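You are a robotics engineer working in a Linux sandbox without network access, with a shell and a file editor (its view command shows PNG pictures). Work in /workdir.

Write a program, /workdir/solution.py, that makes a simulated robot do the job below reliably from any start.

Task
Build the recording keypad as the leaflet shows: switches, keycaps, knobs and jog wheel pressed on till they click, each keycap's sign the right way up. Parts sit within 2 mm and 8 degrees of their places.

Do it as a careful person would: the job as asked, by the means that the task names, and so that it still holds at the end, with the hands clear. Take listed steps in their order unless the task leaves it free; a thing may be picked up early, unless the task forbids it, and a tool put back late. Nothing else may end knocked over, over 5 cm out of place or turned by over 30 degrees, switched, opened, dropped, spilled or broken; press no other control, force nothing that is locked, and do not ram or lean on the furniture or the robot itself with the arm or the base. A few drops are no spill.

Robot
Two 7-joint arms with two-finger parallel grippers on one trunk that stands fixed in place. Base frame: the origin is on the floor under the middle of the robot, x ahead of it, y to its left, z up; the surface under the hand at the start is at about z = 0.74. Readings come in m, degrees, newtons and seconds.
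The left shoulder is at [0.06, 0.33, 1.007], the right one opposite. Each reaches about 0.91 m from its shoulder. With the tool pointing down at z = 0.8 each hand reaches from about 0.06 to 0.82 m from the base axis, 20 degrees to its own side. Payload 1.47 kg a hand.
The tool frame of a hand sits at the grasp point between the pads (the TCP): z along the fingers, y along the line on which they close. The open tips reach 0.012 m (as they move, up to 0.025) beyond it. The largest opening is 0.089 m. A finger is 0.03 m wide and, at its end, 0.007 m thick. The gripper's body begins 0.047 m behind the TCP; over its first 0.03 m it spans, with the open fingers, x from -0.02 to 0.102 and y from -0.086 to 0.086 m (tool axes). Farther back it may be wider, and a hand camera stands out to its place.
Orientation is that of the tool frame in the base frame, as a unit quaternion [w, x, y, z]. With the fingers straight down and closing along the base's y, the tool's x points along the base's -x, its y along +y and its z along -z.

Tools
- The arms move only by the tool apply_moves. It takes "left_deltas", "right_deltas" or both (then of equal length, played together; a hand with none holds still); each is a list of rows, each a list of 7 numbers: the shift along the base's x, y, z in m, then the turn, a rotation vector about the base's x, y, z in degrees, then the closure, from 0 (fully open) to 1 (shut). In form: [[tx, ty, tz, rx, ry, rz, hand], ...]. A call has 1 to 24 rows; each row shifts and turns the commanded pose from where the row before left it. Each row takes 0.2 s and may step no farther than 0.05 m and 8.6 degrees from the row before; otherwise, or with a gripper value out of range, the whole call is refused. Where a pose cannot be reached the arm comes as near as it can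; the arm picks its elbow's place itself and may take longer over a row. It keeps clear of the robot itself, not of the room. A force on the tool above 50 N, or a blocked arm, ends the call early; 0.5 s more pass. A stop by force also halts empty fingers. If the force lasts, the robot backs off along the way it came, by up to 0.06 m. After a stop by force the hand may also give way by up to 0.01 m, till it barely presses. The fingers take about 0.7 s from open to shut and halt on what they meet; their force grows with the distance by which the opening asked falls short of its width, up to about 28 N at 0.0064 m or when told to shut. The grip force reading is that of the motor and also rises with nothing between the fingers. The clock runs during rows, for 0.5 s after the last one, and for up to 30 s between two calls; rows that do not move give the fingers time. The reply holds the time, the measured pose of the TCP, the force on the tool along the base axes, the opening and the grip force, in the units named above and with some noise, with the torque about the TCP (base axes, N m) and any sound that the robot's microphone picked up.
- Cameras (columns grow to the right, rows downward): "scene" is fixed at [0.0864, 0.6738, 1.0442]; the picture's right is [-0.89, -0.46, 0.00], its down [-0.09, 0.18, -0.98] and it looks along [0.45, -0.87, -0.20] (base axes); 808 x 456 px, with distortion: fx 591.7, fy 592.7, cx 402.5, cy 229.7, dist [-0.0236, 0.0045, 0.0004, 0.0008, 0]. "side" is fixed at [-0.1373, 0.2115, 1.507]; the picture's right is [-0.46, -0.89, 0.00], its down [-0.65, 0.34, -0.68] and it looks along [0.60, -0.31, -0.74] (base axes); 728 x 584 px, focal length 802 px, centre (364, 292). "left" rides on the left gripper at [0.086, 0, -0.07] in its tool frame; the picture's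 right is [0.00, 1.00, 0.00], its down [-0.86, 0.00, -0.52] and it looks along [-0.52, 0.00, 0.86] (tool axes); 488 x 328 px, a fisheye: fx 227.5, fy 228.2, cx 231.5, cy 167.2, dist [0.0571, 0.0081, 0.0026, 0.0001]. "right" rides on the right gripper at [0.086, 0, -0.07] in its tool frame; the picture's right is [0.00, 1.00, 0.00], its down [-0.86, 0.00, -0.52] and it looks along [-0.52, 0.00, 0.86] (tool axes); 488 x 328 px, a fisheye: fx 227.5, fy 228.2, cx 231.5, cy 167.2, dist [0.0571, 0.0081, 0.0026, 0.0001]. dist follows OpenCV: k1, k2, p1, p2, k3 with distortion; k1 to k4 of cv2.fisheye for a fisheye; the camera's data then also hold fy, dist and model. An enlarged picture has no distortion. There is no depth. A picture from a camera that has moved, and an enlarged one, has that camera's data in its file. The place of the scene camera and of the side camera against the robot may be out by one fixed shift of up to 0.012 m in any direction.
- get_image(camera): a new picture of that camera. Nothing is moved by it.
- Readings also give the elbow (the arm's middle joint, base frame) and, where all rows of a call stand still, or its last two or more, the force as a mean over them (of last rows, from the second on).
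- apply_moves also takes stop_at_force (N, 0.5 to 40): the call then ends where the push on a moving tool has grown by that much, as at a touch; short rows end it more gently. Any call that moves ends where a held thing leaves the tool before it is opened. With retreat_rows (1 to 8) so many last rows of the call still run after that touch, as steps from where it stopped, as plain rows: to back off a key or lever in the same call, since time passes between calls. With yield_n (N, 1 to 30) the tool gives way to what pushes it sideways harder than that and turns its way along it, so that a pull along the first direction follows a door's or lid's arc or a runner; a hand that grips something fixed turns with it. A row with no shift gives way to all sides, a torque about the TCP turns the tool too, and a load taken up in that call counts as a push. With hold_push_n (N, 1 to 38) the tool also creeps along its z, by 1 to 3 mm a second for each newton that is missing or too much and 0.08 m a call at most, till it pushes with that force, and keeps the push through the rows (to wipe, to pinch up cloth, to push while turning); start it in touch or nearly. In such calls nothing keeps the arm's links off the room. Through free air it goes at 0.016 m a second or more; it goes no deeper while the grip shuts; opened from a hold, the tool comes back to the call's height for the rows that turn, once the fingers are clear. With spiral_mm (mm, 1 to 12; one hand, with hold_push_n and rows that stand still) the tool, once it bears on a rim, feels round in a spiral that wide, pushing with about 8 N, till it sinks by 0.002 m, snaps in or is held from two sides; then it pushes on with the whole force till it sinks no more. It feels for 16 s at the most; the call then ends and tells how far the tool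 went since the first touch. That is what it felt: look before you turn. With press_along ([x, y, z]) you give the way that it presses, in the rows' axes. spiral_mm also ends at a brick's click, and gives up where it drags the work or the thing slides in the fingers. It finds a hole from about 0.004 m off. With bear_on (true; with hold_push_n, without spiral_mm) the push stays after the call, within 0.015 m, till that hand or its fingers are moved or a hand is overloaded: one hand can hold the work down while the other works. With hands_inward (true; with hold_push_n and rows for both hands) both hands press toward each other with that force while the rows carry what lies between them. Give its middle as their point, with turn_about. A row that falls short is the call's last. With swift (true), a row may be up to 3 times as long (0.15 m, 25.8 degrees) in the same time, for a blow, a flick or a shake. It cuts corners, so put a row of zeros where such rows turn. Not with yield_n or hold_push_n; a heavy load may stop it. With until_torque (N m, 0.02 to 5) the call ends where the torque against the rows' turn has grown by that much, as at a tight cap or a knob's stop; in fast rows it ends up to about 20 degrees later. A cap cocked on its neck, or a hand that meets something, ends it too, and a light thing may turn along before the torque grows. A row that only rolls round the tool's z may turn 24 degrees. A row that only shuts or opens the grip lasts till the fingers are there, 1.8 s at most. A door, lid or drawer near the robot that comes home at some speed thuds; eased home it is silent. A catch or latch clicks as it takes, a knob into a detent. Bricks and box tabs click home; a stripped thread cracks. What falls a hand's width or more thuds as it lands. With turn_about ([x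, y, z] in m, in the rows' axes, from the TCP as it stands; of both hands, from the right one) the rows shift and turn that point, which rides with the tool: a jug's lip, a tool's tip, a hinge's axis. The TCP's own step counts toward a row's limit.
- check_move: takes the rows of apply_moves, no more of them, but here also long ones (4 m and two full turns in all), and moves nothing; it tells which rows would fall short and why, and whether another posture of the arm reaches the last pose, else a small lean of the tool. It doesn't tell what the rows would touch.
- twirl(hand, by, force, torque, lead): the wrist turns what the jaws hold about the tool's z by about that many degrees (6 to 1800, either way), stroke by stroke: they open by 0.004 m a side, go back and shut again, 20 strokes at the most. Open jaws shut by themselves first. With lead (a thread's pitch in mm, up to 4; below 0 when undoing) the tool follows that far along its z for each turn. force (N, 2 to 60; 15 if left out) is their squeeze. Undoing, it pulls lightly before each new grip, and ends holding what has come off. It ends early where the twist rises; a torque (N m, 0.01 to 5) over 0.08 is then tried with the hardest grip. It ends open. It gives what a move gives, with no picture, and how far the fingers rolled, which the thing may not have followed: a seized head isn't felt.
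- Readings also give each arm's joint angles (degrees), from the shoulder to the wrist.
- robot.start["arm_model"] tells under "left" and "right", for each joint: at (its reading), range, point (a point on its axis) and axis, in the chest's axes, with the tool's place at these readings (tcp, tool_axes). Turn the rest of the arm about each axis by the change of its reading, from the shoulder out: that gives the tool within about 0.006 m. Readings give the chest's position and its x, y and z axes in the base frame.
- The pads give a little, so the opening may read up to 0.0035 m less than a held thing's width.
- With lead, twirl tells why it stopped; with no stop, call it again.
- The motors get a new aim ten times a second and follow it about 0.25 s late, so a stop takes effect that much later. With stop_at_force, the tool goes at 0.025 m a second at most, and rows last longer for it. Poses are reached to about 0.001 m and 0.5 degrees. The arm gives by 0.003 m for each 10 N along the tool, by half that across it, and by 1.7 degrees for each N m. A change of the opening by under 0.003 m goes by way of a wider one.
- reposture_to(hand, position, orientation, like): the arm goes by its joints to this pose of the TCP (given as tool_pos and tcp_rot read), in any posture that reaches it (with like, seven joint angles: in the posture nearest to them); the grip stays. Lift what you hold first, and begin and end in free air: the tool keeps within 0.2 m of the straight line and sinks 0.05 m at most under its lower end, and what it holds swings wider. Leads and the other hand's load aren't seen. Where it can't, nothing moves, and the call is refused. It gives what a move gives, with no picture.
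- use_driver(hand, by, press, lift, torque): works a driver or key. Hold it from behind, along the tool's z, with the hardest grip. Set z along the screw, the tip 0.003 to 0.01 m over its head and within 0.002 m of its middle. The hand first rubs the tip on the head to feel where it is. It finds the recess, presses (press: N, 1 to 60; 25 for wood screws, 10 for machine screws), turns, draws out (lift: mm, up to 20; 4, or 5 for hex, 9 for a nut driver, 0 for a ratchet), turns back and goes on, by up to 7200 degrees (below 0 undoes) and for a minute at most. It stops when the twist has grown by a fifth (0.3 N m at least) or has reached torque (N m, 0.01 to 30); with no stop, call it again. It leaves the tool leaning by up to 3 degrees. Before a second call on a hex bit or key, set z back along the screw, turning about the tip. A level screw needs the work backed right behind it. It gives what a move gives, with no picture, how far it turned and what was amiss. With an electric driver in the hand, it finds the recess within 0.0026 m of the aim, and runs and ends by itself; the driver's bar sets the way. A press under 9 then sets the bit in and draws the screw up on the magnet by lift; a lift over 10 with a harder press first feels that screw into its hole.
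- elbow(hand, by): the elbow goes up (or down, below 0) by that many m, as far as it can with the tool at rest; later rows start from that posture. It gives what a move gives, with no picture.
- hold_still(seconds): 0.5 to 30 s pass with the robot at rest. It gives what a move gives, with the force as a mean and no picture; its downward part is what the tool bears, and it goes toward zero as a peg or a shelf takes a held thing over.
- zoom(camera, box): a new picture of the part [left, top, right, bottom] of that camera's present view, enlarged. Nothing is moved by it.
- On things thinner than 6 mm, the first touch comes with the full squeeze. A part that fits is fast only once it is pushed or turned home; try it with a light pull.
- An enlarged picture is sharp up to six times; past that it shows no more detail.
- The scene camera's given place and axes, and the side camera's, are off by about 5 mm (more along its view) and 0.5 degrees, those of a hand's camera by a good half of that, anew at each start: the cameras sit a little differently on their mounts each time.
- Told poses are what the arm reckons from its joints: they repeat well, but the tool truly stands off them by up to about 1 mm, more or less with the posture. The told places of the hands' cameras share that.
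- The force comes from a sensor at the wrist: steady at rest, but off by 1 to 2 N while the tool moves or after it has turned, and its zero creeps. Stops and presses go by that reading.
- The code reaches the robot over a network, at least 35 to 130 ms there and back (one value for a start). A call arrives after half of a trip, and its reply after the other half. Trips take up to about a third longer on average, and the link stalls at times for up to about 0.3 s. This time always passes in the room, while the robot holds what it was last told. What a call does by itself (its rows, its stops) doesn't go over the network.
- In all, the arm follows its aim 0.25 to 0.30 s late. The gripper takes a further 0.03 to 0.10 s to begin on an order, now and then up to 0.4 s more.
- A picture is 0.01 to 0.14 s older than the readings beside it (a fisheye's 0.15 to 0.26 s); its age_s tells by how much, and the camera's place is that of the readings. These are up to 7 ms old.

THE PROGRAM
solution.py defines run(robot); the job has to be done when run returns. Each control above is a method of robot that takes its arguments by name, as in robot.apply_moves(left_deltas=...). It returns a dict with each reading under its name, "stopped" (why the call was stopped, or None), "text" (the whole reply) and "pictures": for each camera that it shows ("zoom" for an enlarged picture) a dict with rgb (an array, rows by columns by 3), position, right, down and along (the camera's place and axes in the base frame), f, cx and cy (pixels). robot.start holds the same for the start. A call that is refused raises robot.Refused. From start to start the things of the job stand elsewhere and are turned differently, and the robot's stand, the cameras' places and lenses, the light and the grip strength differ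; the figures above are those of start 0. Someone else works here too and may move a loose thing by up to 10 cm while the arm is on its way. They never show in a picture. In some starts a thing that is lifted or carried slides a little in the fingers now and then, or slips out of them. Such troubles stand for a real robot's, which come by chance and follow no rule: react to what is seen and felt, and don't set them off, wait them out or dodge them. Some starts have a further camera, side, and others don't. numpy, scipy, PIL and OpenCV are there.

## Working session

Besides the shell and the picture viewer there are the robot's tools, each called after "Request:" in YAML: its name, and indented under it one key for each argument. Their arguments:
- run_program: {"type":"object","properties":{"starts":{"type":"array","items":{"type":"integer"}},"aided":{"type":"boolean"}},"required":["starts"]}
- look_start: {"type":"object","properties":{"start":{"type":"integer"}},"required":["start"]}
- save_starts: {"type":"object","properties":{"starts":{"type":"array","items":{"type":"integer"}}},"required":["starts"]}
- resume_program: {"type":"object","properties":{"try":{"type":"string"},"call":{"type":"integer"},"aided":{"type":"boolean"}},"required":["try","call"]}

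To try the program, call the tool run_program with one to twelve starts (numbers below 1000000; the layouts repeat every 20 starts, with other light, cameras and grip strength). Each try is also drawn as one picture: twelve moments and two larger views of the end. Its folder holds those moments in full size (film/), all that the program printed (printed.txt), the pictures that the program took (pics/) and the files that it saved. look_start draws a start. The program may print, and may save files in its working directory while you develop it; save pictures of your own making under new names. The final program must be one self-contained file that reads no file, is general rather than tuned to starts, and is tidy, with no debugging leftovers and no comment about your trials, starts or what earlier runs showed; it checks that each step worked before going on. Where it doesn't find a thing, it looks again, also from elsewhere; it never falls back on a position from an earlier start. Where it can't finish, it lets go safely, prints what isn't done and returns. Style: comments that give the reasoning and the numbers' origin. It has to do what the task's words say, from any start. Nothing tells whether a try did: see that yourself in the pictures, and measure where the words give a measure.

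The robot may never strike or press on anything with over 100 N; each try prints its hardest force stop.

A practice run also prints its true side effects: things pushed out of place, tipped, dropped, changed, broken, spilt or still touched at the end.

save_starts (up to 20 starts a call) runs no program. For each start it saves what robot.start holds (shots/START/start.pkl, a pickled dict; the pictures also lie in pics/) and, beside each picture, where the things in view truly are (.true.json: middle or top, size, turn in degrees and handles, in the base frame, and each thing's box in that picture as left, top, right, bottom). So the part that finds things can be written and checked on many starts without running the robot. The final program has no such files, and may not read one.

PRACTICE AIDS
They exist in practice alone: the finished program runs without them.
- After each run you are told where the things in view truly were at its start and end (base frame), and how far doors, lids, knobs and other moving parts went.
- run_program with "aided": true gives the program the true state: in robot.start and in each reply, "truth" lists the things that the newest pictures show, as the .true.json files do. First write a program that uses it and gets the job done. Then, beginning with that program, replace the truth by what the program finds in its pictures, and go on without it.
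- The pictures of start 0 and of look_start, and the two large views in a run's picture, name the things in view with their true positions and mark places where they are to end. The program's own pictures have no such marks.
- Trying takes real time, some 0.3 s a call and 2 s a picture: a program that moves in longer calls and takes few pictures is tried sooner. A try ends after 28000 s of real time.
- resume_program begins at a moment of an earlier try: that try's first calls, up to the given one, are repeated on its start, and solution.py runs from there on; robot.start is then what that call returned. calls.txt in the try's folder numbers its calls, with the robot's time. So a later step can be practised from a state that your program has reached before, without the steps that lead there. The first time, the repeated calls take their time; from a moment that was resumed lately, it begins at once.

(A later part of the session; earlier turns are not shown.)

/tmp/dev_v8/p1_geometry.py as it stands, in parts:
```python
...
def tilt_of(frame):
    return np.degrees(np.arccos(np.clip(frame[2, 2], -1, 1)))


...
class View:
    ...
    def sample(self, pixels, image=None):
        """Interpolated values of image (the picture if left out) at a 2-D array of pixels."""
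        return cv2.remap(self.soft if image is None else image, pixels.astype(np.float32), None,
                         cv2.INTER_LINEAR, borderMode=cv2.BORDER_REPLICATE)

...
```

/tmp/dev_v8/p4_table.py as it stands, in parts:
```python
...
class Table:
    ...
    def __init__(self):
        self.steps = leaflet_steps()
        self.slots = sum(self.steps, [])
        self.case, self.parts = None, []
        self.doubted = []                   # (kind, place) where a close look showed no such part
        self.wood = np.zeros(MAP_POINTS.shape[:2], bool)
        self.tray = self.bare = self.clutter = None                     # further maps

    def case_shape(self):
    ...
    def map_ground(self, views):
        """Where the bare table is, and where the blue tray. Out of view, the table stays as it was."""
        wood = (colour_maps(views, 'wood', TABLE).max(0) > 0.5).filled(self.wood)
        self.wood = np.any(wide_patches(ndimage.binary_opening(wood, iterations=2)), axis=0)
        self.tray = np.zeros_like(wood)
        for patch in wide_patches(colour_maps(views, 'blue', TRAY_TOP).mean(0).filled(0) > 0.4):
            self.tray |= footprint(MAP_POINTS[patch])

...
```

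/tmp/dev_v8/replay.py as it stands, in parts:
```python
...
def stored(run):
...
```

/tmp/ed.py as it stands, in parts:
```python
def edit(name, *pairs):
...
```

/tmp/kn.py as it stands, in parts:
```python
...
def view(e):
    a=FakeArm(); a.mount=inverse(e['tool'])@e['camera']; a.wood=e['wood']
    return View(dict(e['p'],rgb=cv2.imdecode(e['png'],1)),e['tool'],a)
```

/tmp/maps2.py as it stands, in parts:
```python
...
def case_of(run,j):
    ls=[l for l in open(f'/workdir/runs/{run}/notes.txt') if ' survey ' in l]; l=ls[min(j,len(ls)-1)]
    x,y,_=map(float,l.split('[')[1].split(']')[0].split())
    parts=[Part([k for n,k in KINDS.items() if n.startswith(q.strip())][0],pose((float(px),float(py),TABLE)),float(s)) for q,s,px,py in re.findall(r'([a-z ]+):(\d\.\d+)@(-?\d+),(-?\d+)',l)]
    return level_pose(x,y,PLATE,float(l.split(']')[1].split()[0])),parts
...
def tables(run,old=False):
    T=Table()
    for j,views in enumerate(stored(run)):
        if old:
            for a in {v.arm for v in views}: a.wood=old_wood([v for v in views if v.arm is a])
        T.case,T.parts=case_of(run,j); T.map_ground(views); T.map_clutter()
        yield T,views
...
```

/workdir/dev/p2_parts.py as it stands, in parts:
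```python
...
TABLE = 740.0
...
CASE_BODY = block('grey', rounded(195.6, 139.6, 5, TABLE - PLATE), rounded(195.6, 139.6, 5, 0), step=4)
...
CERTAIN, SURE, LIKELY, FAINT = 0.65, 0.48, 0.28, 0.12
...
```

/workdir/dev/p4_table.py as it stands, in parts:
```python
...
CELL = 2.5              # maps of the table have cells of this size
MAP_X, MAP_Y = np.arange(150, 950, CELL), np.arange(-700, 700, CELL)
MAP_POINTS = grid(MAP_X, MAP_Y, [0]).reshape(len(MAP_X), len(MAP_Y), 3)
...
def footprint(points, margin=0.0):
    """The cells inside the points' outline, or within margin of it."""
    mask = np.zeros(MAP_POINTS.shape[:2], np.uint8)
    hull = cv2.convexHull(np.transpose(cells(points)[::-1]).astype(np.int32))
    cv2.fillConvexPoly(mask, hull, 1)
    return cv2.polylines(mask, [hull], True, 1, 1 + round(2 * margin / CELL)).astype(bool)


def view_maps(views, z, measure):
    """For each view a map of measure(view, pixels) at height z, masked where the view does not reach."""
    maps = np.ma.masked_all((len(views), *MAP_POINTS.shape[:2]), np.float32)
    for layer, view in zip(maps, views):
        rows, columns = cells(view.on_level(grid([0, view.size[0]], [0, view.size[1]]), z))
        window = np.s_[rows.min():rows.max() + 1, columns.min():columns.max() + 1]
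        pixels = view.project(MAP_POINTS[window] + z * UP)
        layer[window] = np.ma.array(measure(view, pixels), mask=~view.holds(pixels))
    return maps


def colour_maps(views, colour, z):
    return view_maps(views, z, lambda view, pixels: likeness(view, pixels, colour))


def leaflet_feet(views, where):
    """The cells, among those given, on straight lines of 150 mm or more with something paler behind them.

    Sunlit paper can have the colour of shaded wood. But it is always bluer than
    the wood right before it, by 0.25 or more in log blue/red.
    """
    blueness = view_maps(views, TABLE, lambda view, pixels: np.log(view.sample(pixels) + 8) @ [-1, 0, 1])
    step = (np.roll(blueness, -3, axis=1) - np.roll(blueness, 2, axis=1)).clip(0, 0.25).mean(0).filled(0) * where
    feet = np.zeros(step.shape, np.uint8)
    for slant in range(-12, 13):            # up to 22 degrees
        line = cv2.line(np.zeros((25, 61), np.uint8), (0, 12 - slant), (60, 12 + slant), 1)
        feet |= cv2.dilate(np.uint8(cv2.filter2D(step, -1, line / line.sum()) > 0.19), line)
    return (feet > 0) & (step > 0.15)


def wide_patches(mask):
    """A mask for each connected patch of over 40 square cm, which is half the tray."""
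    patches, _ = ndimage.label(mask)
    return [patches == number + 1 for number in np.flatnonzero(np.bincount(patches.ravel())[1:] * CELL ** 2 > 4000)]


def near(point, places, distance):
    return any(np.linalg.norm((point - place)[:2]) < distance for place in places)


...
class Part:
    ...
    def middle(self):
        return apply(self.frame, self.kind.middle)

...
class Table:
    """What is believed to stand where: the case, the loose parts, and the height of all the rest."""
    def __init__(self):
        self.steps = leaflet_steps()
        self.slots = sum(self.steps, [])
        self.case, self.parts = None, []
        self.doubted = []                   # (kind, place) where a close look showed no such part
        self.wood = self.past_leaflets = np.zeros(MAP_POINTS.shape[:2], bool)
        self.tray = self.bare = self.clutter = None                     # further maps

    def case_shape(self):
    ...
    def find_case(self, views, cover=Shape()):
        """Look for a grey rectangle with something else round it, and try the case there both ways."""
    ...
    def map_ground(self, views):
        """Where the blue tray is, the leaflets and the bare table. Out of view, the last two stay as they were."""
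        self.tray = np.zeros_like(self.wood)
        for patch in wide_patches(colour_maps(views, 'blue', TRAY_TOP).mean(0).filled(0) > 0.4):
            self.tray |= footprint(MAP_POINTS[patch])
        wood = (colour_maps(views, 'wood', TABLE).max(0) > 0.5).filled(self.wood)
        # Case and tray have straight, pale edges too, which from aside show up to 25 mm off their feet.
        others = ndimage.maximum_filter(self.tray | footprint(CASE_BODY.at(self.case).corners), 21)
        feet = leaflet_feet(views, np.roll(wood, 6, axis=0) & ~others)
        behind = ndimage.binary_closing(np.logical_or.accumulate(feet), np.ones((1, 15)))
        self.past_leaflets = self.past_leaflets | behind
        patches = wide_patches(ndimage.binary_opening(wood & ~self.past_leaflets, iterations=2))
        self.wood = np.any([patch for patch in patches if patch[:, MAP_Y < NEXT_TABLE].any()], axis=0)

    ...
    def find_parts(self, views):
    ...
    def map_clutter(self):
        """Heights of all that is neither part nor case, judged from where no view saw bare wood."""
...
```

View /workdir/view/v.png

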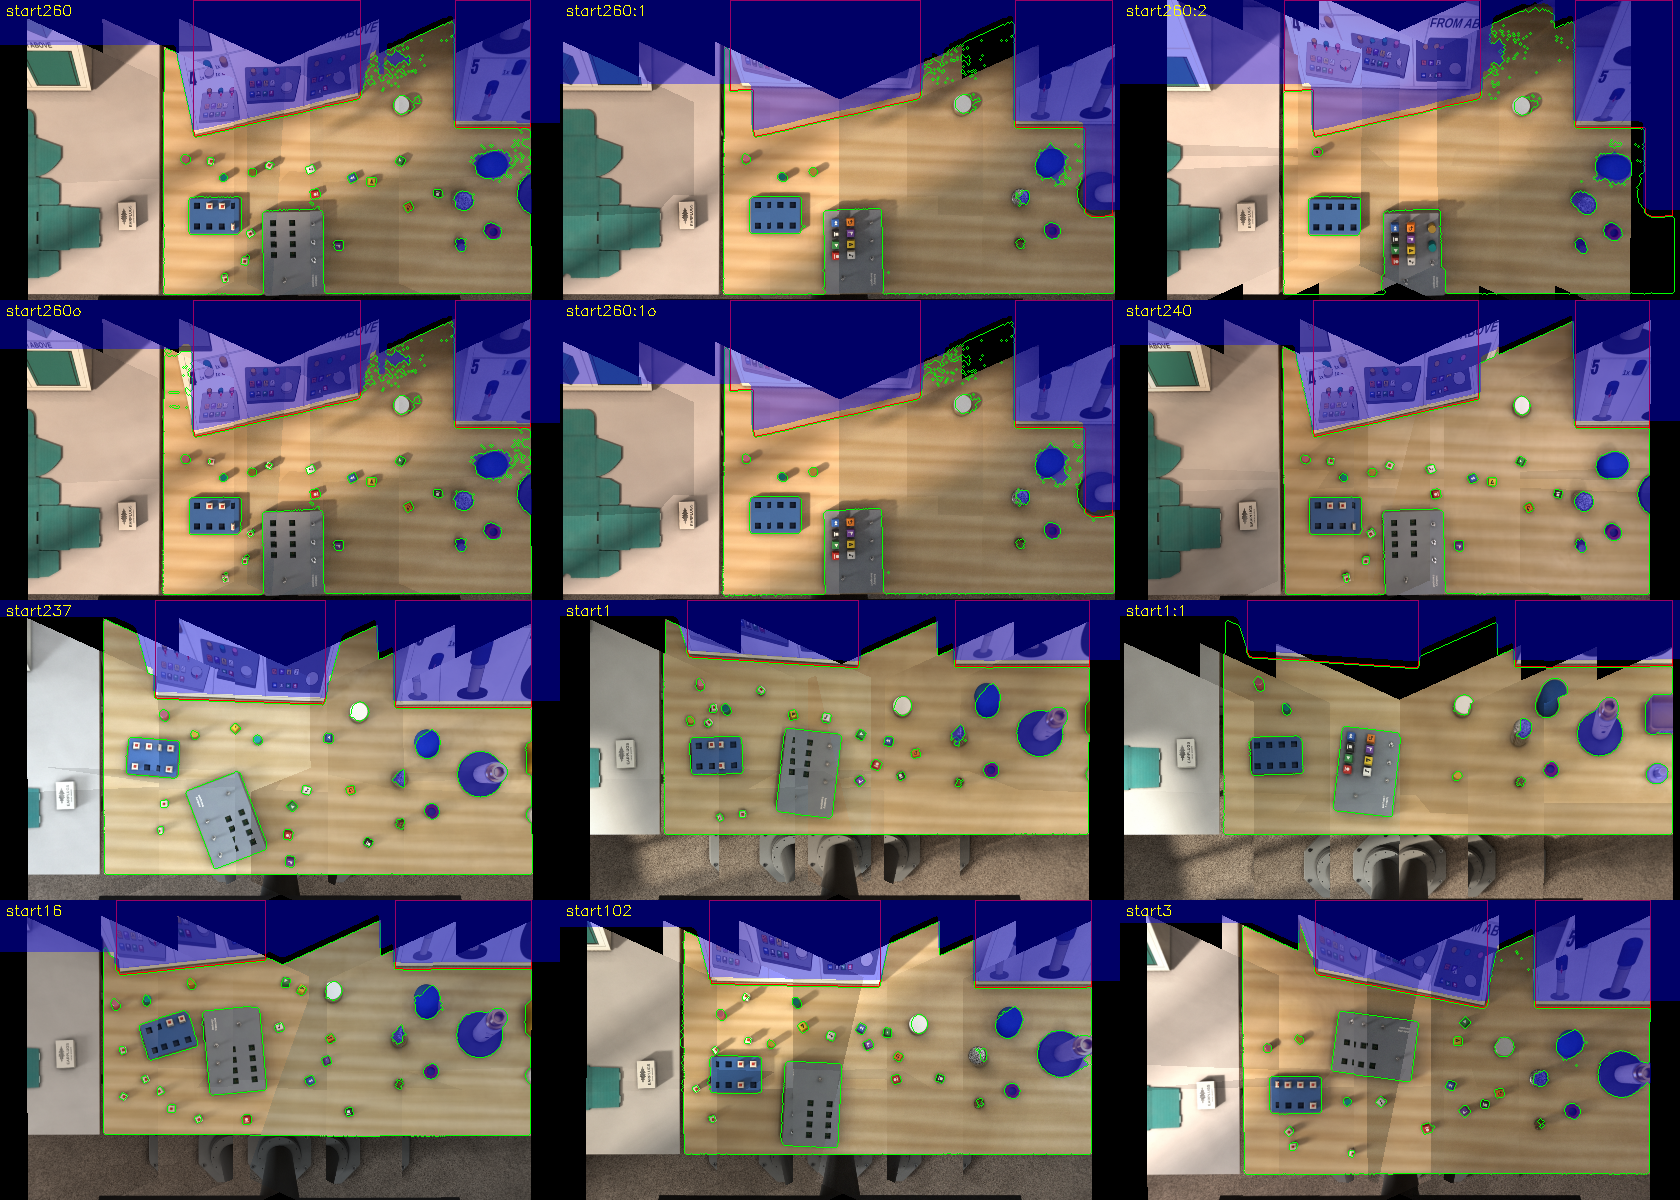

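```bash
cd /workdir; cat > /tmp/e2.py <<'EOF'
import sys; sys.path.insert(0,'/tmp')
from ed import edit
edit('p4_table.py',
('''    maps = np.ma.masked_all((len(views), *MAP_POINTS.shape[:2]), np.float32)
''','''    maps = np.ma.array(np.zeros((len(views), *MAP_POINTS.shape[:2]), np.float32), mask=True)
'''),
('''        feet |= cv2.dilate(np.uint8(cv2.filter2D(step, -1, line / line.sum()) > 0.19), line)
''','''        along = cv2.filter2D(step, -1, line / line.sum(), borderType=cv2.BORDER_CONSTANT)
        feet |= cv2.dilate(np.uint8(along > 0.19), line)
'''))
EOF
python3 /tmp/e2.py
cat > /tmp/allmaps.py <<'EOF'
import sys,glob,os; sys.path.insert(0,'/tmp')
from maps2 import *
for f in sorted(glob.glob('/workdir/data/0*.pkl'),key=lambda f:int(f.split('start')[1][:-4])%20):
    run=os.path.basename(f)[:-4]
    try:
      out=[]
      for j,(T,views) in enumerate(tables(run)):
        P=T.past_leaflets; lab,n=ndimage.label(P.any(0))
        segs=[]
        for k in range(1,n+1):
            c=np.flatnonzero(lab==k); foot=MAP_X[P[:,c].argmax(0)]
            segs.append('%d..%d:%d-%d'%(MAP_Y[c[0]],MAP_Y[c[-1]],foot.min(),np.percentile(foot,95)))
        per=(T.wood&~ndimage.binary_erosion(T.wood)).sum()
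        out.append(' '.join(segs)+f' p{per}')
      print(int(run.split('start')[1])%20,run,out[0],'|',out[-1] if len(out)>1 else '',flush=True)
    except Exception as e: print(run,'ERR',repr(e))
EOF
timeout 570 python3 /tmp/allmaps.py
```

```text
0 017_start100 -630..-440:630-630 -200..215:607-695 p2385 | -682..-440:627-630 -202..217:607-695 p2453
0 012_start0 -620..-440:630-630 -200..212:607-697 p2373 | 
0 022_start260 -627..-440:630-630 -202..215:607-697 p2822 | -682..-440:630-632 -202..287:607-725 p2519
0 022_start240 -625..-440:630-630 -197..215:607-696 p2356 | -682..-440:630-630 -200..215:607-697 p2295
0 012_start20 -630..-442:627-630 -197..212:607-695 p2390 | -682..-440:627-630 -202..212:607-696 p2352
1 012_start1 -625..-290:780-782 -47..380:780-805 p2562 | -625..-290:780-782 -47..380:777-805 p2415
1 016_start41 -635..-290:782-782 -47..380:780-807 p2576 | -682..-290:780-785 -47..380:780-807 p2706
1 017_start101 -627..-290:780-782 -40..380:780-805 p2843 | 
2 017_start102 -630..-340:730-730 -102..325:732-740 p2524 | 
2 015_start22 -622..-340:727-727 -105..322:730-740 p2529 | 
3 017_start103 -627..-340:680-680 -217..205:677-757 p2726 | -682..-340:680-680 -217..205:677-757 p2528
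016_start43 ERR IndexError('list index out of range')
3 012_start3 -627..-340:680-680 -220..210:680-760 p2558 | 
4 016_start44 -632..-290:680-680 -12..412:685-750 p2588 | -682..-290:677-680 -15..440:682-770 p2689
4 022_start224 -632..-290:680-680 -12..440:685-770 p2578 | -682..-290:680-680 -12..440:685-770 p2671
4 017_start104 -627..-290:680-680 -12..412:685-750 p2611 | 
4 012_start4 -625..-292:680-680 -12..402:685-747 p2554 | 
5 022_start225 -630..-340:677-680 -175..250:642-722 p2568 | -682..-340:677-680 -175..250:642-722 p2653
5 017_start105 -622..-340:680-680 -172..247:642-722 p2585 | -680..-340:680-680 -172..247:642-722 p2689
5 012_start5 -625..-337:680-680 -170..247:642-722 p2580 | -682..-337:680-680 -170..247:642-722 p2512
5 016_start45 -622..-340:680-680 -172..247:642-724 p2565 | -682..-340:680-680 -175..250:640-723 p2601
6 022_start226 -632..-440:730-730 -215..215:715-730 p2388 | -682..-440:730-730 -220..215:715-730 p2142
6 017_start106 -627..-442:730-730 -217..215:715-730 p2338 | 
6 013_start6 -627..-440:730-732 -212..215:715-730 p2321 | 
7 017_start107 -630..-440:630-630 -177..240:600-642 p2337 | -682..-437:627-630 -180..242:597-640 p2184
7 016_start47 -625..-440:630-630 -177..240:600-642 p2655 | -682..-440:627-630 -182..245:597-642 p2650
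7 013_start7 -627..-440:630-630 -180..242:600-641 p2474 | -682..-440:630-630 -180..242:600-641 p2362
7 022_start227 -627..-440:627-630 -177..240:597-640 p2496 | 
8 011_start8 -630..-340:627-630 -167..255:655-655 p2636 | -682..-340:627-627 -167..255:655-655 p2460
8 017_start108 -635..-342:627-630 -172..255:655-657 p2623 | -682..-342:627-630 -172..257:652-655 p2806
8 015_start28 -630..-340:630-632 -167..255:655-657 p2918 | 
8 022_start228 -632..-340:627-630 -172..255:652-655 p2711 | 
9 017_start109 -625..-242:627-630 -7..412:550-582 p2945 | 
9 013_start9 -517..-240:630-630 -5..415:550-585 p2944 | 
9 016_start49 -630..-240:630-630 -5..437:322-570 p2894 | -670..-240:627-630 -10..437:322-570 p3081
9 022_start229 -632..-240:630-630 -5..412:550-582 p2955 | -672..-240:630-630 -7..412:550-582 p2979
10 015_start10 -630..-287:627-630 -20..410:607-622 p2696 | 
10 013_start10 -630..-287:627-630 -20..410:607-622 p2703 | -682..-287:627-630 -20..410:605-622 p2560
11 013_start11 -632..-357:630-646 -275..147:622-681 p2438 | 
11 022_start251 -625..-440:627-630 -397..-370:640-645 -272..150:622-680 p2624 | 
11 015_start11 -630..-360:630-645 -275..150:622-682 p2444 | 
11 022_start231 -625..-440:627-630 -397..-360:642-650 -272..147:620-680 p2644 | 
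12 015_start12 -630..-440:677-677 -272..155:695-725 p2499 | -682..-440:677-677 -275..157:692-725 p2539
12 013_start12 -630..-442:677-678 -272..155:695-725 p2479 | -682..-440:677-677 -275..157:692-725 p2300
13 015_start13 -632..-242:680-680 -120..305:697-727 p2766 | -667..-240:680-680 -120..305:697-727 p2590
13 013_start13 -630..-242:680-680 -120..302:697-727 p2773 | -667..-240:677-680 -120..302:697-725 p2666
14 015_start14 -632..-440:730-730 -262..162:710-740 p2421 | 
14 013_start14 -630..-440:730-730 -262..162:710-740 p2417 | -682..-440:730-730 -270..165:710-740 p2543
15 013_start15 -632..-292:732-732 -77..342:745-771 p2617 | -682..-292:732-732 -77..345:745-771 p2381
15 022_start235 -632..-290:730-730 -77..342:742-770 p2660 | -682..-290:730-732 -77..345:742-770 p2850
15 017_start115 -555..-292:730-732 -77..345:745-772 p2624 | -575..-290:730-732 -77..347:745-770 p2520
16 015_start36 -627..-290:780-782 57..407:765-795 p2583 | -627..-290:780-782 57..407:765-795 p2417
16 013_start16 -630..-290:775-777 35..407:762-797 p2531 | -682..-290:775-777 -22..407:762-802 p2606
16 015_start16 -632..-290:775-777 32..407:762-797 p2543 | 
17 013_start17 -625..-290:680-680 -115..310:687-705 p2612 | -682..-290:680-682 -115..312:687-705 p2803
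17 022_start237 -630..-290:680-680 -115..310:687-702 p2593 | -682..-290:680-680 -115..312:687-702 p2428
17 017_start117 -630..-290:680-680 -112..307:687-702 p2604 | -682..-290:680-680 -112..310:687-702 p2699
18 015_start18 -627..-390:630-630 -270..162:655-662 p2600 | 
18 013_start18 -627..-390:630-630 -270..162:655-662 p2596 | -682..-390:630-632 -270..167:655-662 p2783
```

```bash
cd /workdir; cat > /tmp/e3.py <<'EOF'
import sys; sys.path.insert(0,'/tmp')
from ed import edit
edit('p4_table.py',
('''    return (feet > 0) & (step > 0.15)
''','''    # A part that stands in line with a foot leaves a piece of its own, 44 mm long at most.
    pieces, _ = ndimage.label((feet > 0) & (step > 0.15))
    return np.isin(pieces, [number for number, (_, columns) in enumerate(ndimage.find_objects(pieces), 1)
                            if (columns.stop - columns.start) * CELL > 70])
'''))
EOF
python3 /tmp/e3.py; grep " survey " runs/016_start49/notes.txt | cut -c1-80 | head -3; timeout 500 python3 /tmp/maps2.py 016_start49 016_start49:1 022_start231 022_start251 013_start11 013_start9 017_start115 022_start260:1 022_start224
```

```text
43 t72 survey [463.76 160.23 762.  ] -89.9 purple:0.86@249,11 black :0.83@355,-1
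76 t147 survey [463.32 160.12 762.  ] -89.9 purple:0.87@249,11 white :0.83@338,2
104 t247 survey [463.6  159.76 762.  ] -89.9 red ke:0.81@324,189 green :0.80@492
```

View /workdir/view/v.png

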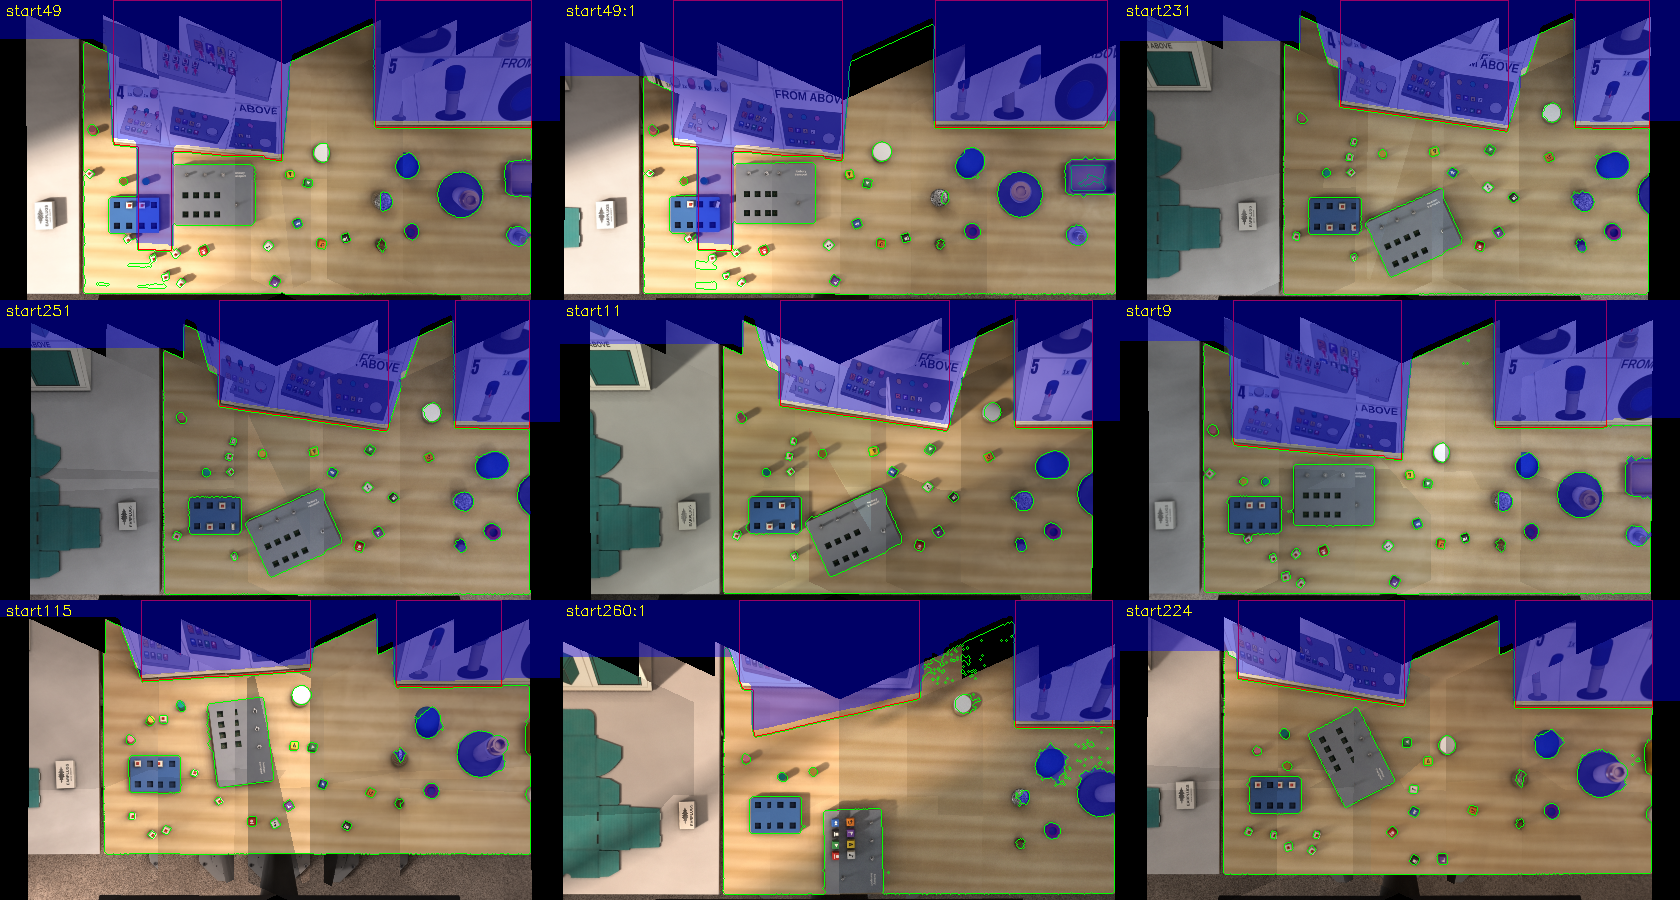

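```bash
cd /workdir; cat > /tmp/lf.py <<'EOF'
import sys,glob,os; sys.path.insert(0,'/tmp')
from maps2 import *
for f in sorted(glob.glob('/workdir/data/0*.pkl'),key=lambda f:int(f.split('start')[1][:-4])%20):
    run=os.path.basename(f)[:-4]
    if run=='016_start43': continue
    out=[]
    for j,(T,views) in enumerate(tables(run)):
        if j>1: break
        b=view_maps(views,TABLE,lambda v,p:np.log(v.sample(p)+8)@[-1,0,1])
        wood=(colour_maps(views,'wood',TABLE).max(0)>0.5).filled(False)
        where=np.roll(wood,6,axis=0)&~ndimage.maximum_filter(T.tray|footprint(CASE_BODY.at(T.case).corners),21)
        st=np.ma.array([(np.roll(b,-k,axis=1)-np.roll(b,2,axis=1)) for k in (3,9,15,21)])
        row=[]
        for cap in 0.25,0.35:
          s=st.clip(0,cap)
          for S in (s[0].mean(0).filled(0)*where, np.minimum(s[0].mean(0),s.mean((0,1))).filled(0)*where):
            al=np.max([cv2.filter2D(S,-1,l/l.sum(),borderType=cv2.BORDER_CONSTANT) for l in (cv2.line(np.zeros((25,61),np.uint8),(0,12-k),(60,12+k),1) for k in range(-12,13))],axis=0)
            real=ndimage.maximum_filter(T.past_leaflets&(MAP_POINTS[...,0]>530),(25,61))
            cols=ndimage.minimum_filter((T.past_leaflets&(MAP_POINTS[...,0]>530)).any(0),65)&(MAP_Y>-200)
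            row.append('%.2f/%.2f'%(al[~real].max()/cap, al[:,cols].max(0).min()/cap if cols.any() else 0))
        out.append(' '.join(row))
    print(run,' | '.join(out),flush=True)
EOF
timeout 575 python3 /tmp/lf.py
```

```text
017_start100 0.51/0.98 0.44/0.97 0.48/0.78 0.43/0.77 | 0.53/0.99 0.43/0.98 0.46/0.79 0.40/0.79
012_start0 0.51/0.96 0.45/0.95 0.49/0.75 0.44/0.75
022_start260 0.54/0.96 0.46/0.94 0.49/0.76 0.44/0.75 | 0.54/0.45 0.47/0.34 0.49/0.33 0.41/0.24
022_start240 0.51/0.96 0.45/0.95 0.49/0.75 0.44/0.74 | 0.53/0.98 0.44/0.96 0.48/0.77 0.39/0.76
012_start20 0.51/0.91 0.45/0.90 0.48/0.68 0.43/0.68 | 0.53/0.96 0.42/0.94 0.44/0.72 0.38/0.72
012_start1 0.57/1.00 0.45/1.00 0.49/0.78 0.39/0.78 | 0.54/0.34 0.46/0.24 0.49/0.24 0.41/0.17
016_start41 0.58/1.00 0.46/1.00 0.50/0.80 0.41/0.80 | 0.55/0.38 0.49/0.25 0.51/0.28 0.44/0.19
017_start101 0.60/1.00 0.51/1.00 0.53/0.80 0.45/0.80
017_start102 0.55/1.00 0.48/0.99 0.44/0.91 0.36/0.89
015_start22 0.57/1.00 0.54/0.98 0.53/0.78 0.47/0.78
017_start103 0.56/1.00 0.50/0.98 0.51/0.84 0.43/0.83 | 0.55/0.39 0.49/0.30 0.51/0.28 0.44/0.22
012_start3 0.58/1.00 0.50/0.99 0.51/0.84 0.43/0.83
016_start44 0.57/1.00 0.48/0.98 0.51/1.00 0.42/0.98 | 0.54/1.00 0.49/1.00 0.49/1.00 0.44/1.00
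022_start224 0.56/1.00 0.44/0.99 0.50/0.96 0.41/0.94 | 0.54/1.00 0.47/1.00 0.49/0.96 0.44/0.96
017_start104 0.57/1.00 0.49/0.99 0.52/0.93 0.43/0.93
012_start4 0.56/1.00 0.46/0.98 0.49/0.82 0.40/0.82
022_start225 0.58/0.92 0.41/0.90 0.50/0.67 0.34/0.67 | 0.57/0.93 0.44/0.93 0.48/0.69 0.41/0.69
017_start105 0.61/0.99 0.54/0.97 0.53/0.82 0.47/0.82 | 0.59/1.00 0.54/0.99 0.51/0.84 0.47/0.84
012_start5 0.61/0.96 0.50/0.94 0.53/0.77 0.43/0.76 | 0.57/0.61 0.50/0.61 0.52/0.48 0.43/0.48
016_start45 0.59/0.96 0.50/0.94 0.51/0.77 0.43/0.76 | 0.58/0.82 0.50/0.82 0.51/0.66 0.44/0.66
022_start226 0.54/0.99 0.48/0.98 0.47/0.77 0.44/0.77 | 0.56/0.39 0.54/0.25 0.51/0.28 0.48/0.18
017_start106 0.53/0.98 0.47/0.97 0.47/0.73 0.44/0.73
013_start6 0.50/0.92 0.45/0.92 0.45/0.66 0.43/0.66
017_start107 0.52/0.96 0.44/0.95 0.47/0.69 0.43/0.69 | 0.55/0.97 0.47/0.95 0.48/0.70 0.40/0.69
016_start47 0.51/1.00 0.44/0.98 0.48/0.95 0.44/0.92 | 0.54/1.00 0.42/0.98 0.45/0.96 0.40/0.93
013_start7 0.55/0.91 0.45/0.90 0.48/0.66 0.44/0.65 | 0.55/0.96 0.49/0.94 0.49/0.70 0.42/0.69
022_start227 0.55/0.95 0.46/0.95 0.50/0.68 0.44/0.68
011_start8 0.54/1.00 0.43/0.98 0.47/0.82 0.37/0.81 | 0.54/1.00 0.42/0.98 0.48/0.86 0.39/0.85
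017_start108 0.56/1.00 0.52/0.98 0.51/0.79 0.46/0.79 | 0.57/1.00 0.51/0.99 0.50/0.83 0.45/0.81
015_start28 0.60/1.00 0.52/0.97 0.56/0.77 0.45/0.76
022_start228 0.57/1.00 0.53/0.99 0.52/0.88 0.46/0.88
017_start109 0.57/0.97 0.45/0.94 0.53/0.72 0.40/0.72
013_start9 0.55/0.94 0.54/0.92 0.51/0.67 0.41/0.67
016_start49 0.77/0.97 0.58/0.95 0.57/0.85 0.48/0.83 | 0.71/1.00 0.68/0.97 0.68/0.83 0.65/0.83
022_start229 0.55/0.96 0.46/0.93 0.50/0.75 0.38/0.74 | 0.69/0.97 0.66/0.93 0.65/0.72 0.63/0.71
015_start10 0.56/1.00 0.45/0.98 0.51/0.78 0.40/0.78
013_start10 0.56/1.00 0.45/0.98 0.51/0.79 0.41/0.79 | 0.53/0.99 0.46/0.98 0.49/0.80 0.44/0.78
013_start11 0.48/1.00 0.43/0.99 0.46/0.95 0.42/0.94
022_start251 0.51/0.99 0.45/0.98 0.49/0.74 0.44/0.74
015_start11 0.48/1.00 0.43/0.98 0.46/0.96 0.42/0.94
022_start231 0.51/1.00 0.45/0.98 0.50/0.85 0.44/0.84
015_start12 0.52/1.00 0.46/0.99 0.49/0.94 0.44/0.93 | 0.55/0.36 0.48/0.33 0.48/0.31 0.42/0.31
013_start12 0.52/1.00 0.46/0.99 0.49/0.94 0.45/0.93 | 0.54/0.36 0.47/0.33 0.48/0.31 0.42/0.31
015_start13 0.53/0.92 0.42/0.91 0.47/0.66 0.40/0.66 | 0.60/0.40 0.59/0.25 0.60/0.29 0.59/0.18
013_start13 0.53/0.92 0.41/0.91 0.48/0.66 0.39/0.66 | 0.60/0.40 0.60/0.25 0.60/0.29 0.59/0.18
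015_start14 0.54/0.99 0.45/0.97 0.46/0.74 0.43/0.74
013_start14 0.53/0.99 0.45/0.98 0.46/0.74 0.43/0.74 | 0.55/0.35 0.48/0.27 0.49/0.28 0.43/0.20
013_start15 0.57/0.96 0.49/0.96 0.51/0.79 0.44/0.79 | 0.55/0.34 0.47/0.29 0.50/0.24 0.42/0.21
022_start235 0.57/1.00 0.53/0.99 0.53/0.87 0.46/0.86 | 0.56/0.30 0.52/0.27 0.51/0.22 0.45/0.20
017_start115 0.56/0.91 0.45/0.91 0.49/0.73 0.41/0.72 | 0.57/0.44 0.57/0.28 0.48/0.32 0.41/0.22
015_start36 0.57/0.99 0.49/0.99 0.52/0.73 0.44/0.73 | 0.57/0.38 0.51/0.24 0.51/0.27 0.45/0.17
013_start16 0.55/0.99 0.49/0.98 0.51/0.80 0.43/0.80 | 0.56/0.39 0.51/0.26 0.50/0.28 0.45/0.19
015_start16 0.55/0.99 0.49/0.98 0.51/0.80 0.43/0.79
013_start17 0.56/0.99 0.45/0.98 0.49/0.76 0.41/0.76 | 0.53/0.99 0.47/0.98 0.48/0.75 0.42/0.74
022_start237 0.57/1.00 0.51/0.98 0.50/0.77 0.44/0.77 | 0.55/0.77 0.50/0.77 0.49/0.68 0.44/0.68
017_start117 0.57/1.00 0.49/0.99 0.51/0.78 0.42/0.77 | 0.56/0.85 0.49/0.85 0.51/0.77 0.43/0.77
015_start18 0.53/1.00 0.49/0.98 0.48/0.81 0.43/0.81
013_start18 0.53/1.00 0.49/0.98 0.48/0.81 0.43/0.81 | 0.55/1.00 0.51/0.99 0.49/0.83 0.44/0.82
```

```bash
cd /workdir; cat > /tmp/e4.py <<'EOF'
import sys; sys.path.insert(0,'/tmp')
from ed import edit
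edit('p4_table.py',
(('def leaflet_feet(views, where):','def wide_patches(mask):'),
'''def leaflet_feet(views, where):
    """The cells, among those given, on straight lines of 150 mm or more with something paler behind them.

    Sunlit paper can have the colour of shaded wood. But it is always bluer than
    the wood right before it, by 0.25 or more in log blue/red; that counts as 1.
    """
    blueness = view_maps(views, TABLE, lambda view, pixels: np.log(view.sample(pixels) + 8) @ [-4, 0, 4])
    rises = np.ma.array([np.roll(blueness, -behind, axis=1) - np.roll(blueness, 2, axis=1)
                         for behind in (3, 9, 15, 21)]).clip(0, 1)
    # Unlike a stripe in the wood's grain, a leaflet stays pale for 50 mm and more.
    step = np.minimum(rises[0].mean(0), rises.mean((0, 1))).filled(0) * where
    feet = np.zeros(step.shape, np.uint8)
    for slant in range(-12, 13):            # up to 22 degrees
        line = cv2.line(np.zeros((25, 61), np.uint8), (0, 12 - slant), (60, 12 + slant), 1)
        along = cv2.filter2D(step, -1, line / line.sum(), borderType=cv2.BORDER_CONSTANT)
        feet |= cv2.dilate(np.uint8(along > 0.8), line)         # a foot has 0.9 or more, other lines under 0.7
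    # A part that stands in line with a foot leaves a piece of its own, 44 mm long at most.
    pieces, _ = ndimage.label((feet > 0) & (step > 0.5))
    return np.isin(pieces, [number for number, (_, columns) in enumerate(ndimage.find_objects(pieces), 1)
                            if (columns.stop - columns.start) * CELL > 70])


'''),
('''        self.wood = self.past_leaflets = np.zeros(MAP_POINTS.shape[:2], bool)
        self.tray = self.bare = self.clutter = None                     # further maps
''','''        self.wood = np.zeros(MAP_POINTS.shape[:2], bool)
        self.tray = self.past_leaflets = self.bare = self.clutter = None        # further maps
'''),
('''Out of view, the last two stay as they were."""''','''Out of view, the table stays as it was."""'''),
('''        behind = ndimage.binary_closing(np.logical_or.accumulate(feet), np.ones((1, 15)))
        self.past_leaflets = self.past_leaflets | behind
''','''        self.past_leaflets = np.logical_or.accumulate(feet)
'''))
EOF
python3 /tmp/e4.py; timeout 570 python3 /tmp/allmaps.py | cut -c1-150 | awk '{print}' | grep -v "^$" > /tmp/am.txt; cat /tmp/am.txt
```

```text
0 017_start100 -630..-440:627-630 -202..220:607-696 p2386 | -630..-440:627-630 -202..222:607-696 p2453
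0 012_start0 -620..-440:630-630 -200..222:607-697 p2376 | 
0 022_start260 -627..-440:630-630 -202..220:607-697 p2825 | -577..-440:627-630 -197..250:720-725 p2577
0 022_start240 -625..-440:630-630 -200..215:607-697 p2356 | -685..-440:630-630 -200..215:607-697 p2295
0 012_start20 -630..-442:627-630 -200..220:607-695 p2391 | -690..-440:627-630 -202..217:607-696 p2350
1 012_start1 -625..-290:780-782 0..380:782-805 p2559 | -572..-287:780-782 -47..375:777-805 p2416
1 016_start41 -635..-290:780-782 12..380:785-807 p2573 | -632..-290:780-782 -47..380:780-807 p2706
1 017_start101 -627..-290:780-782 12..380:782-805 p2842 | 
2 017_start102 -630..-340:730-732 -102..322:732-740 p2524 | 
2 015_start22 -622..-340:727-727 -105..325:730-740 p2531 | 
3 017_start103 -627..-340:680-680 -220..207:677-758 p2726 | -687..-340:680-680 -217..-57:677-707 p2524
016_start43 ERR IndexError('list index out of range')
3 012_start3 -627..-340:680-680 -222..210:677-760 p2559 | 
4 016_start44 -632..-290:680-680 -12..402:685-750 p2589 | -632..-290:680-680 -12..402:682-750 p2725
4 022_start224 -632..-290:680-680 -12..402:685-750 p2615 | -690..-287:680-680 -12..407:685-750 p2705
4 017_start104 -627..-290:680-680 -12..402:685-747 p2613 | 
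4 012_start4 -625..-292:680-680 -12..402:685-747 p2554 | 
5 022_start225 -630..-340:677-680 -172..250:642-722 p2569 | -692..-342:680-680 -170..247:642-722 p2650
5 017_start105 -622..-340:680-680 -172..247:642-722 p2585 | -680..-340:680-680 -170..252:642-722 p2689
5 012_start5 -625..-337:677-680 -170..250:642-722 p2580 | -685..-340:680-680 -167..-50:702-727 0..252:642-690 p2511
5 016_start45 -622..-340:680-680 -172..247:642-724 p2565 | -625..-340:680-680 -172..247:642-724 p2600
6 022_start226 -632..-440:730-730 -220..215:715-730 p2388 | -692..-440:730-730 -220..-75:725-730 77..212:715-720 p2140
6 017_start106 -627..-442:730-730 -222..215:715-730 p2338 | 
6 013_start6 -627..-440:730-732 -215..215:715-730 p2321 | 
7 017_start107 -630..-440:630-630 -180..242:600-642 p2338 | -580..-440:627-630 -182..245:597-641 p2183
7 016_start47 -625..-440:627-630 -182..240:600-642 p2655 | -627..-440:627-630 -180..240:600-642 p2648
7 013_start7 -627..-440:630-630 -180..242:600-641 p2474 | -687..-440:630-630 -180..242:600-642 p2361
7 022_start227 -627..-437:627-630 -180..242:597-640 p2495 | 
8 011_start8 -630..-337:627-630 -167..255:655-655 p2634 | -685..-340:627-627 -167..252:655-657 p2460
8 017_start108 -635..-342:627-630 -175..255:655-657 p2621 | -582..-342:627-630 -175..257:652-655 p2803
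8 015_start28 -622..-340:630-632 -170..255:652-657 p2923 | 
8 022_start228 -632..-340:627-630 -172..255:652-655 p2712 | 
9 017_start109 -625..-242:627-630 -7..412:550-582 p2945 | 
9 013_start9 -492..-240:630-630 -7..415:550-585 p2945 | 
9 016_start49 -622..-240:630-632 -5..415:550-585 p3030 | -597..-240:630-632 -5..415:550-585 p3212
9 022_start229 -632..-240:627-630 -7..412:550-582 p2956 | -672..-242:630-630 -7..412:550-585 p2979
10 015_start10 -630..-287:627-630 -20..410:607-622 p2697 | 
10 013_start10 -630..-287:627-630 -20..410:607-622 p2705 | -580..-287:627-630 -20..405:607-622 p2560
11 013_start11 -632..-440:630-630 -275..150:622-681 p2508 | 
11 022_start251 -625..-440:627-630 -272..150:620-680 p2493 | 
11 015_start11 -630..-440:630-630 -272..150:622-682 p2514 | 
11 022_start231 -625..-440:627-630 -272..150:620-680 p2518 | 
12 015_start12 -630..-440:677-677 -272..157:695-725 p2499 | -627..-442:677-677 -272..157:695-725 p2539
12 013_start12 -630..-440:675-677 -272..157:695-725 p2479 | -580..-442:677-677 -272..160:692-725 p2299
13 015_start13 -632..-242:680-682 -122..305:697-727 p2767 | -667..-240:680-682 67..302:697-712 p2587
13 013_start13 -630..-242:677-682 -122..302:697-725 p2774 | -432..-242:677-680 -122..300:697-725 p2666
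14 015_start14 -632..-440:730-730 -262..165:710-740 p2422 | 
14 013_start14 -630..-440:727-730 -265..162:710-740 p2417 | -582..-442:730-730 -267..167:710-740 p2544
15 013_start15 -632..-290:732-732 -77..342:745-771 p2619 | -690..-290:730-732 150..302:747-757 p2379
15 022_start235 -632..-290:730-730 -77..342:742-770 p2660 | -697..-287:730-732 137..345:742-755 p2848
15 017_start115 -517..-290:730-732 -77..345:745-771 p2624 | -500..-290:730-730 -75..345:745-770 p2524
16 015_start36 -627..-290:780-782 57..407:762-795 p2583 |  p2411
16 013_start16 -630..-290:775-777 35..407:762-797 p2532 | -582..-290:775-777 -22..402:762-800 p2605
16 015_start16 -632..-290:775-777 32..407:762-797 p2544 | 
17 013_start17 -625..-290:680-680 -112..310:687-705 p2613 | -685..-290:680-682 -110..312:690-705 p2802
17 022_start237 -630..-290:680-680 -115..310:687-702 p2593 | -577..-290:680-680 -115..310:687-702 p2428
17 017_start117 -630..-290:680-680 -112..307:687-702 p2604 | -692..-290:680-680 -110..-2:687-692 12..310:692-705 p2697
18 015_start18 -627..-390:630-630 -270..162:655-662 p2603 | 
18 013_start18 -627..-390:630-630 -270..162:655-662 p2597 | -577..-390:630-630 -267..165:655-662 p2790
```

```bash
cd /workdir; cat > /tmp/reg.py <<'EOF'
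import sys,glob,os,time; sys.path.insert(0,'/tmp')
from maps2 import *
fs=sorted(glob.glob('/workdir/data/0*.pkl'))[int(sys.argv[1])::2]
for f in fs:
    run=os.path.basename(f)[:-4]
    if run in('016_start43',): continue
    views=stored(run)[0]; T=Table(); t=time.time()
    ok=T.find_case(views); c,old=case_of(run,0); T.map_ground(views); T.find_parts(views); T.map_clutter()
    d=[f'{p.kind.name}:{p.score:.2f}@{p.middle[0]:.0f},{p.middle[1]:.0f}'+('' if p.upright else f'/T{tilt_of(p.frame):.0f}') for p in T.parts if p.score<SURE or not p.upright or not any(o.kind.name[:3]==p.kind.name[:3] and near(p.middle,[o.middle],6) for o in old)]
    lost=[f'{o.kind.name}:{o.score:.2f}@{o.middle[0]:.0f},{o.middle[1]:.0f}' for o in old if not any(o.kind.name[:3]==p.kind.name[:3] and near(p.middle,[o.middle],6) for p in T.parts)]
    print(run,ok,np.linalg.norm(T.case[:2,3]-c[:2,3]).round(1),len(T.parts),'t%.0f'%(time.time()-t),d,'LOST' if lost else '',lost or '',flush=True)
EOF
export OMP_NUM_THREADS=1 OPENBLAS_NUM_THREADS=1; (timeout 560 python3 /tmp/reg.py 0 > /tmp/r0.txt 2>&1 & timeout 560 python3 /tmp/reg.py 1 > /tmp/r1.txt 2>&1; wait); sort /tmp/r0.txt /tmp/r1.txt
```

```text
011_start8 True 0.0 20 t85 ['switch:0.49@446,337/T98']  
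012_start0 True 0.0 20 t98 ['switch:0.47@437,175']  
012_start1 True 0.0 20 t33 []  
012_start20 True 0.0 20 t81 ['switch:0.45@436,145', 'switch:0.43@436,175']  
012_start3 True 0.0 20 t177 ['switch:0.47@487,244', 'white keycap:0.46@445,45', 'gold knob:0.45@598,248', 'switch:0.45@487,273', 'switch:0.44@373,273', 'switch:0.42@487,303', 'switch:0.41@320,120', 'switch:0.38@338,264', 'switch:0.37@488,215', 'switch:0.33@439,214']  
012_start4 True 0.0 20 t43 []  
012_start5 True 0.0 20 t40 []  
013_start10 True 0.0 20 t46 []  
013_start11 True 0.0 20 t48 ['switch:0.47@519,123']  
013_start12 True 0.0 20 t101 ['switch:0.47@484,43', 'switch:0.46@603,-23', 'switch:0.43@423,249', 'switch:0.41@486,176']  
013_start13 True 0.0 20 t46 []  
013_start14 True 0.0 20 t73 ['switch:0.48@434,258', 'switch:0.44@559,191']  
013_start15 True 0.0 20 t39 []  
013_start17 True 0.0 20 t80 ['switch:0.46@376,298']  
```

```bash
cd /workdir; export OMP_NUM_THREADS=1 OPENBLAS_NUM_THREADS=1; sed -i "s/^fs=.*/fs=[f for f in sorted(glob.glob('\/workdir\/data\/0*.pkl')) if '017_' in f or '022_' in f][::-1]/" /tmp/reg.py; nohup timeout 3000 python3 /tmp/reg.py > /tmp/r2.txt 2>&1 &
cat > /workdir/dev/filmdiff.py <<'EOF'
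"""filmdiff.py PREFIX: first film frame in red, last in cyan, for each run of that prefix"""
import sys,glob,cv2,numpy as np
ims=[]
for d in sorted(glob.glob(f'/workdir/runs/{sys.argv[1]}*')):
    fs=sorted(glob.glob(d+'/film/*.png'))
    a,b=(cv2.imread(f,0) for f in (fs[0],fs[-1]))
    m=np.dstack([b,b,a]); m=cv2.resize(m,(560,int(560*m.shape[0]/m.shape[1])),interpolation=cv2.INTER_AREA)
    m=np.clip(m*(120/m.mean()),0,255).astype(np.uint8)
    cv2.putText(m,d.split('/')[-1],(5,35),0,0.55,(0,255,255),2); ims.append(m)
h=max(i.shape[0] for i in ims); ims=[np.pad(i,((0,h-i.shape[0]),(0,0),(0,0))) for i in ims]
while len(ims)%3: ims.append(ims[0]*0)
cv2.imwrite('/workdir/view/v.png',np.vstack([np.hstack(ims[i:i+3]) for i in range(0,len(ims),3)]))
EOF
python3 dev/filmdiff.py 022
```

```text
(no output)
```

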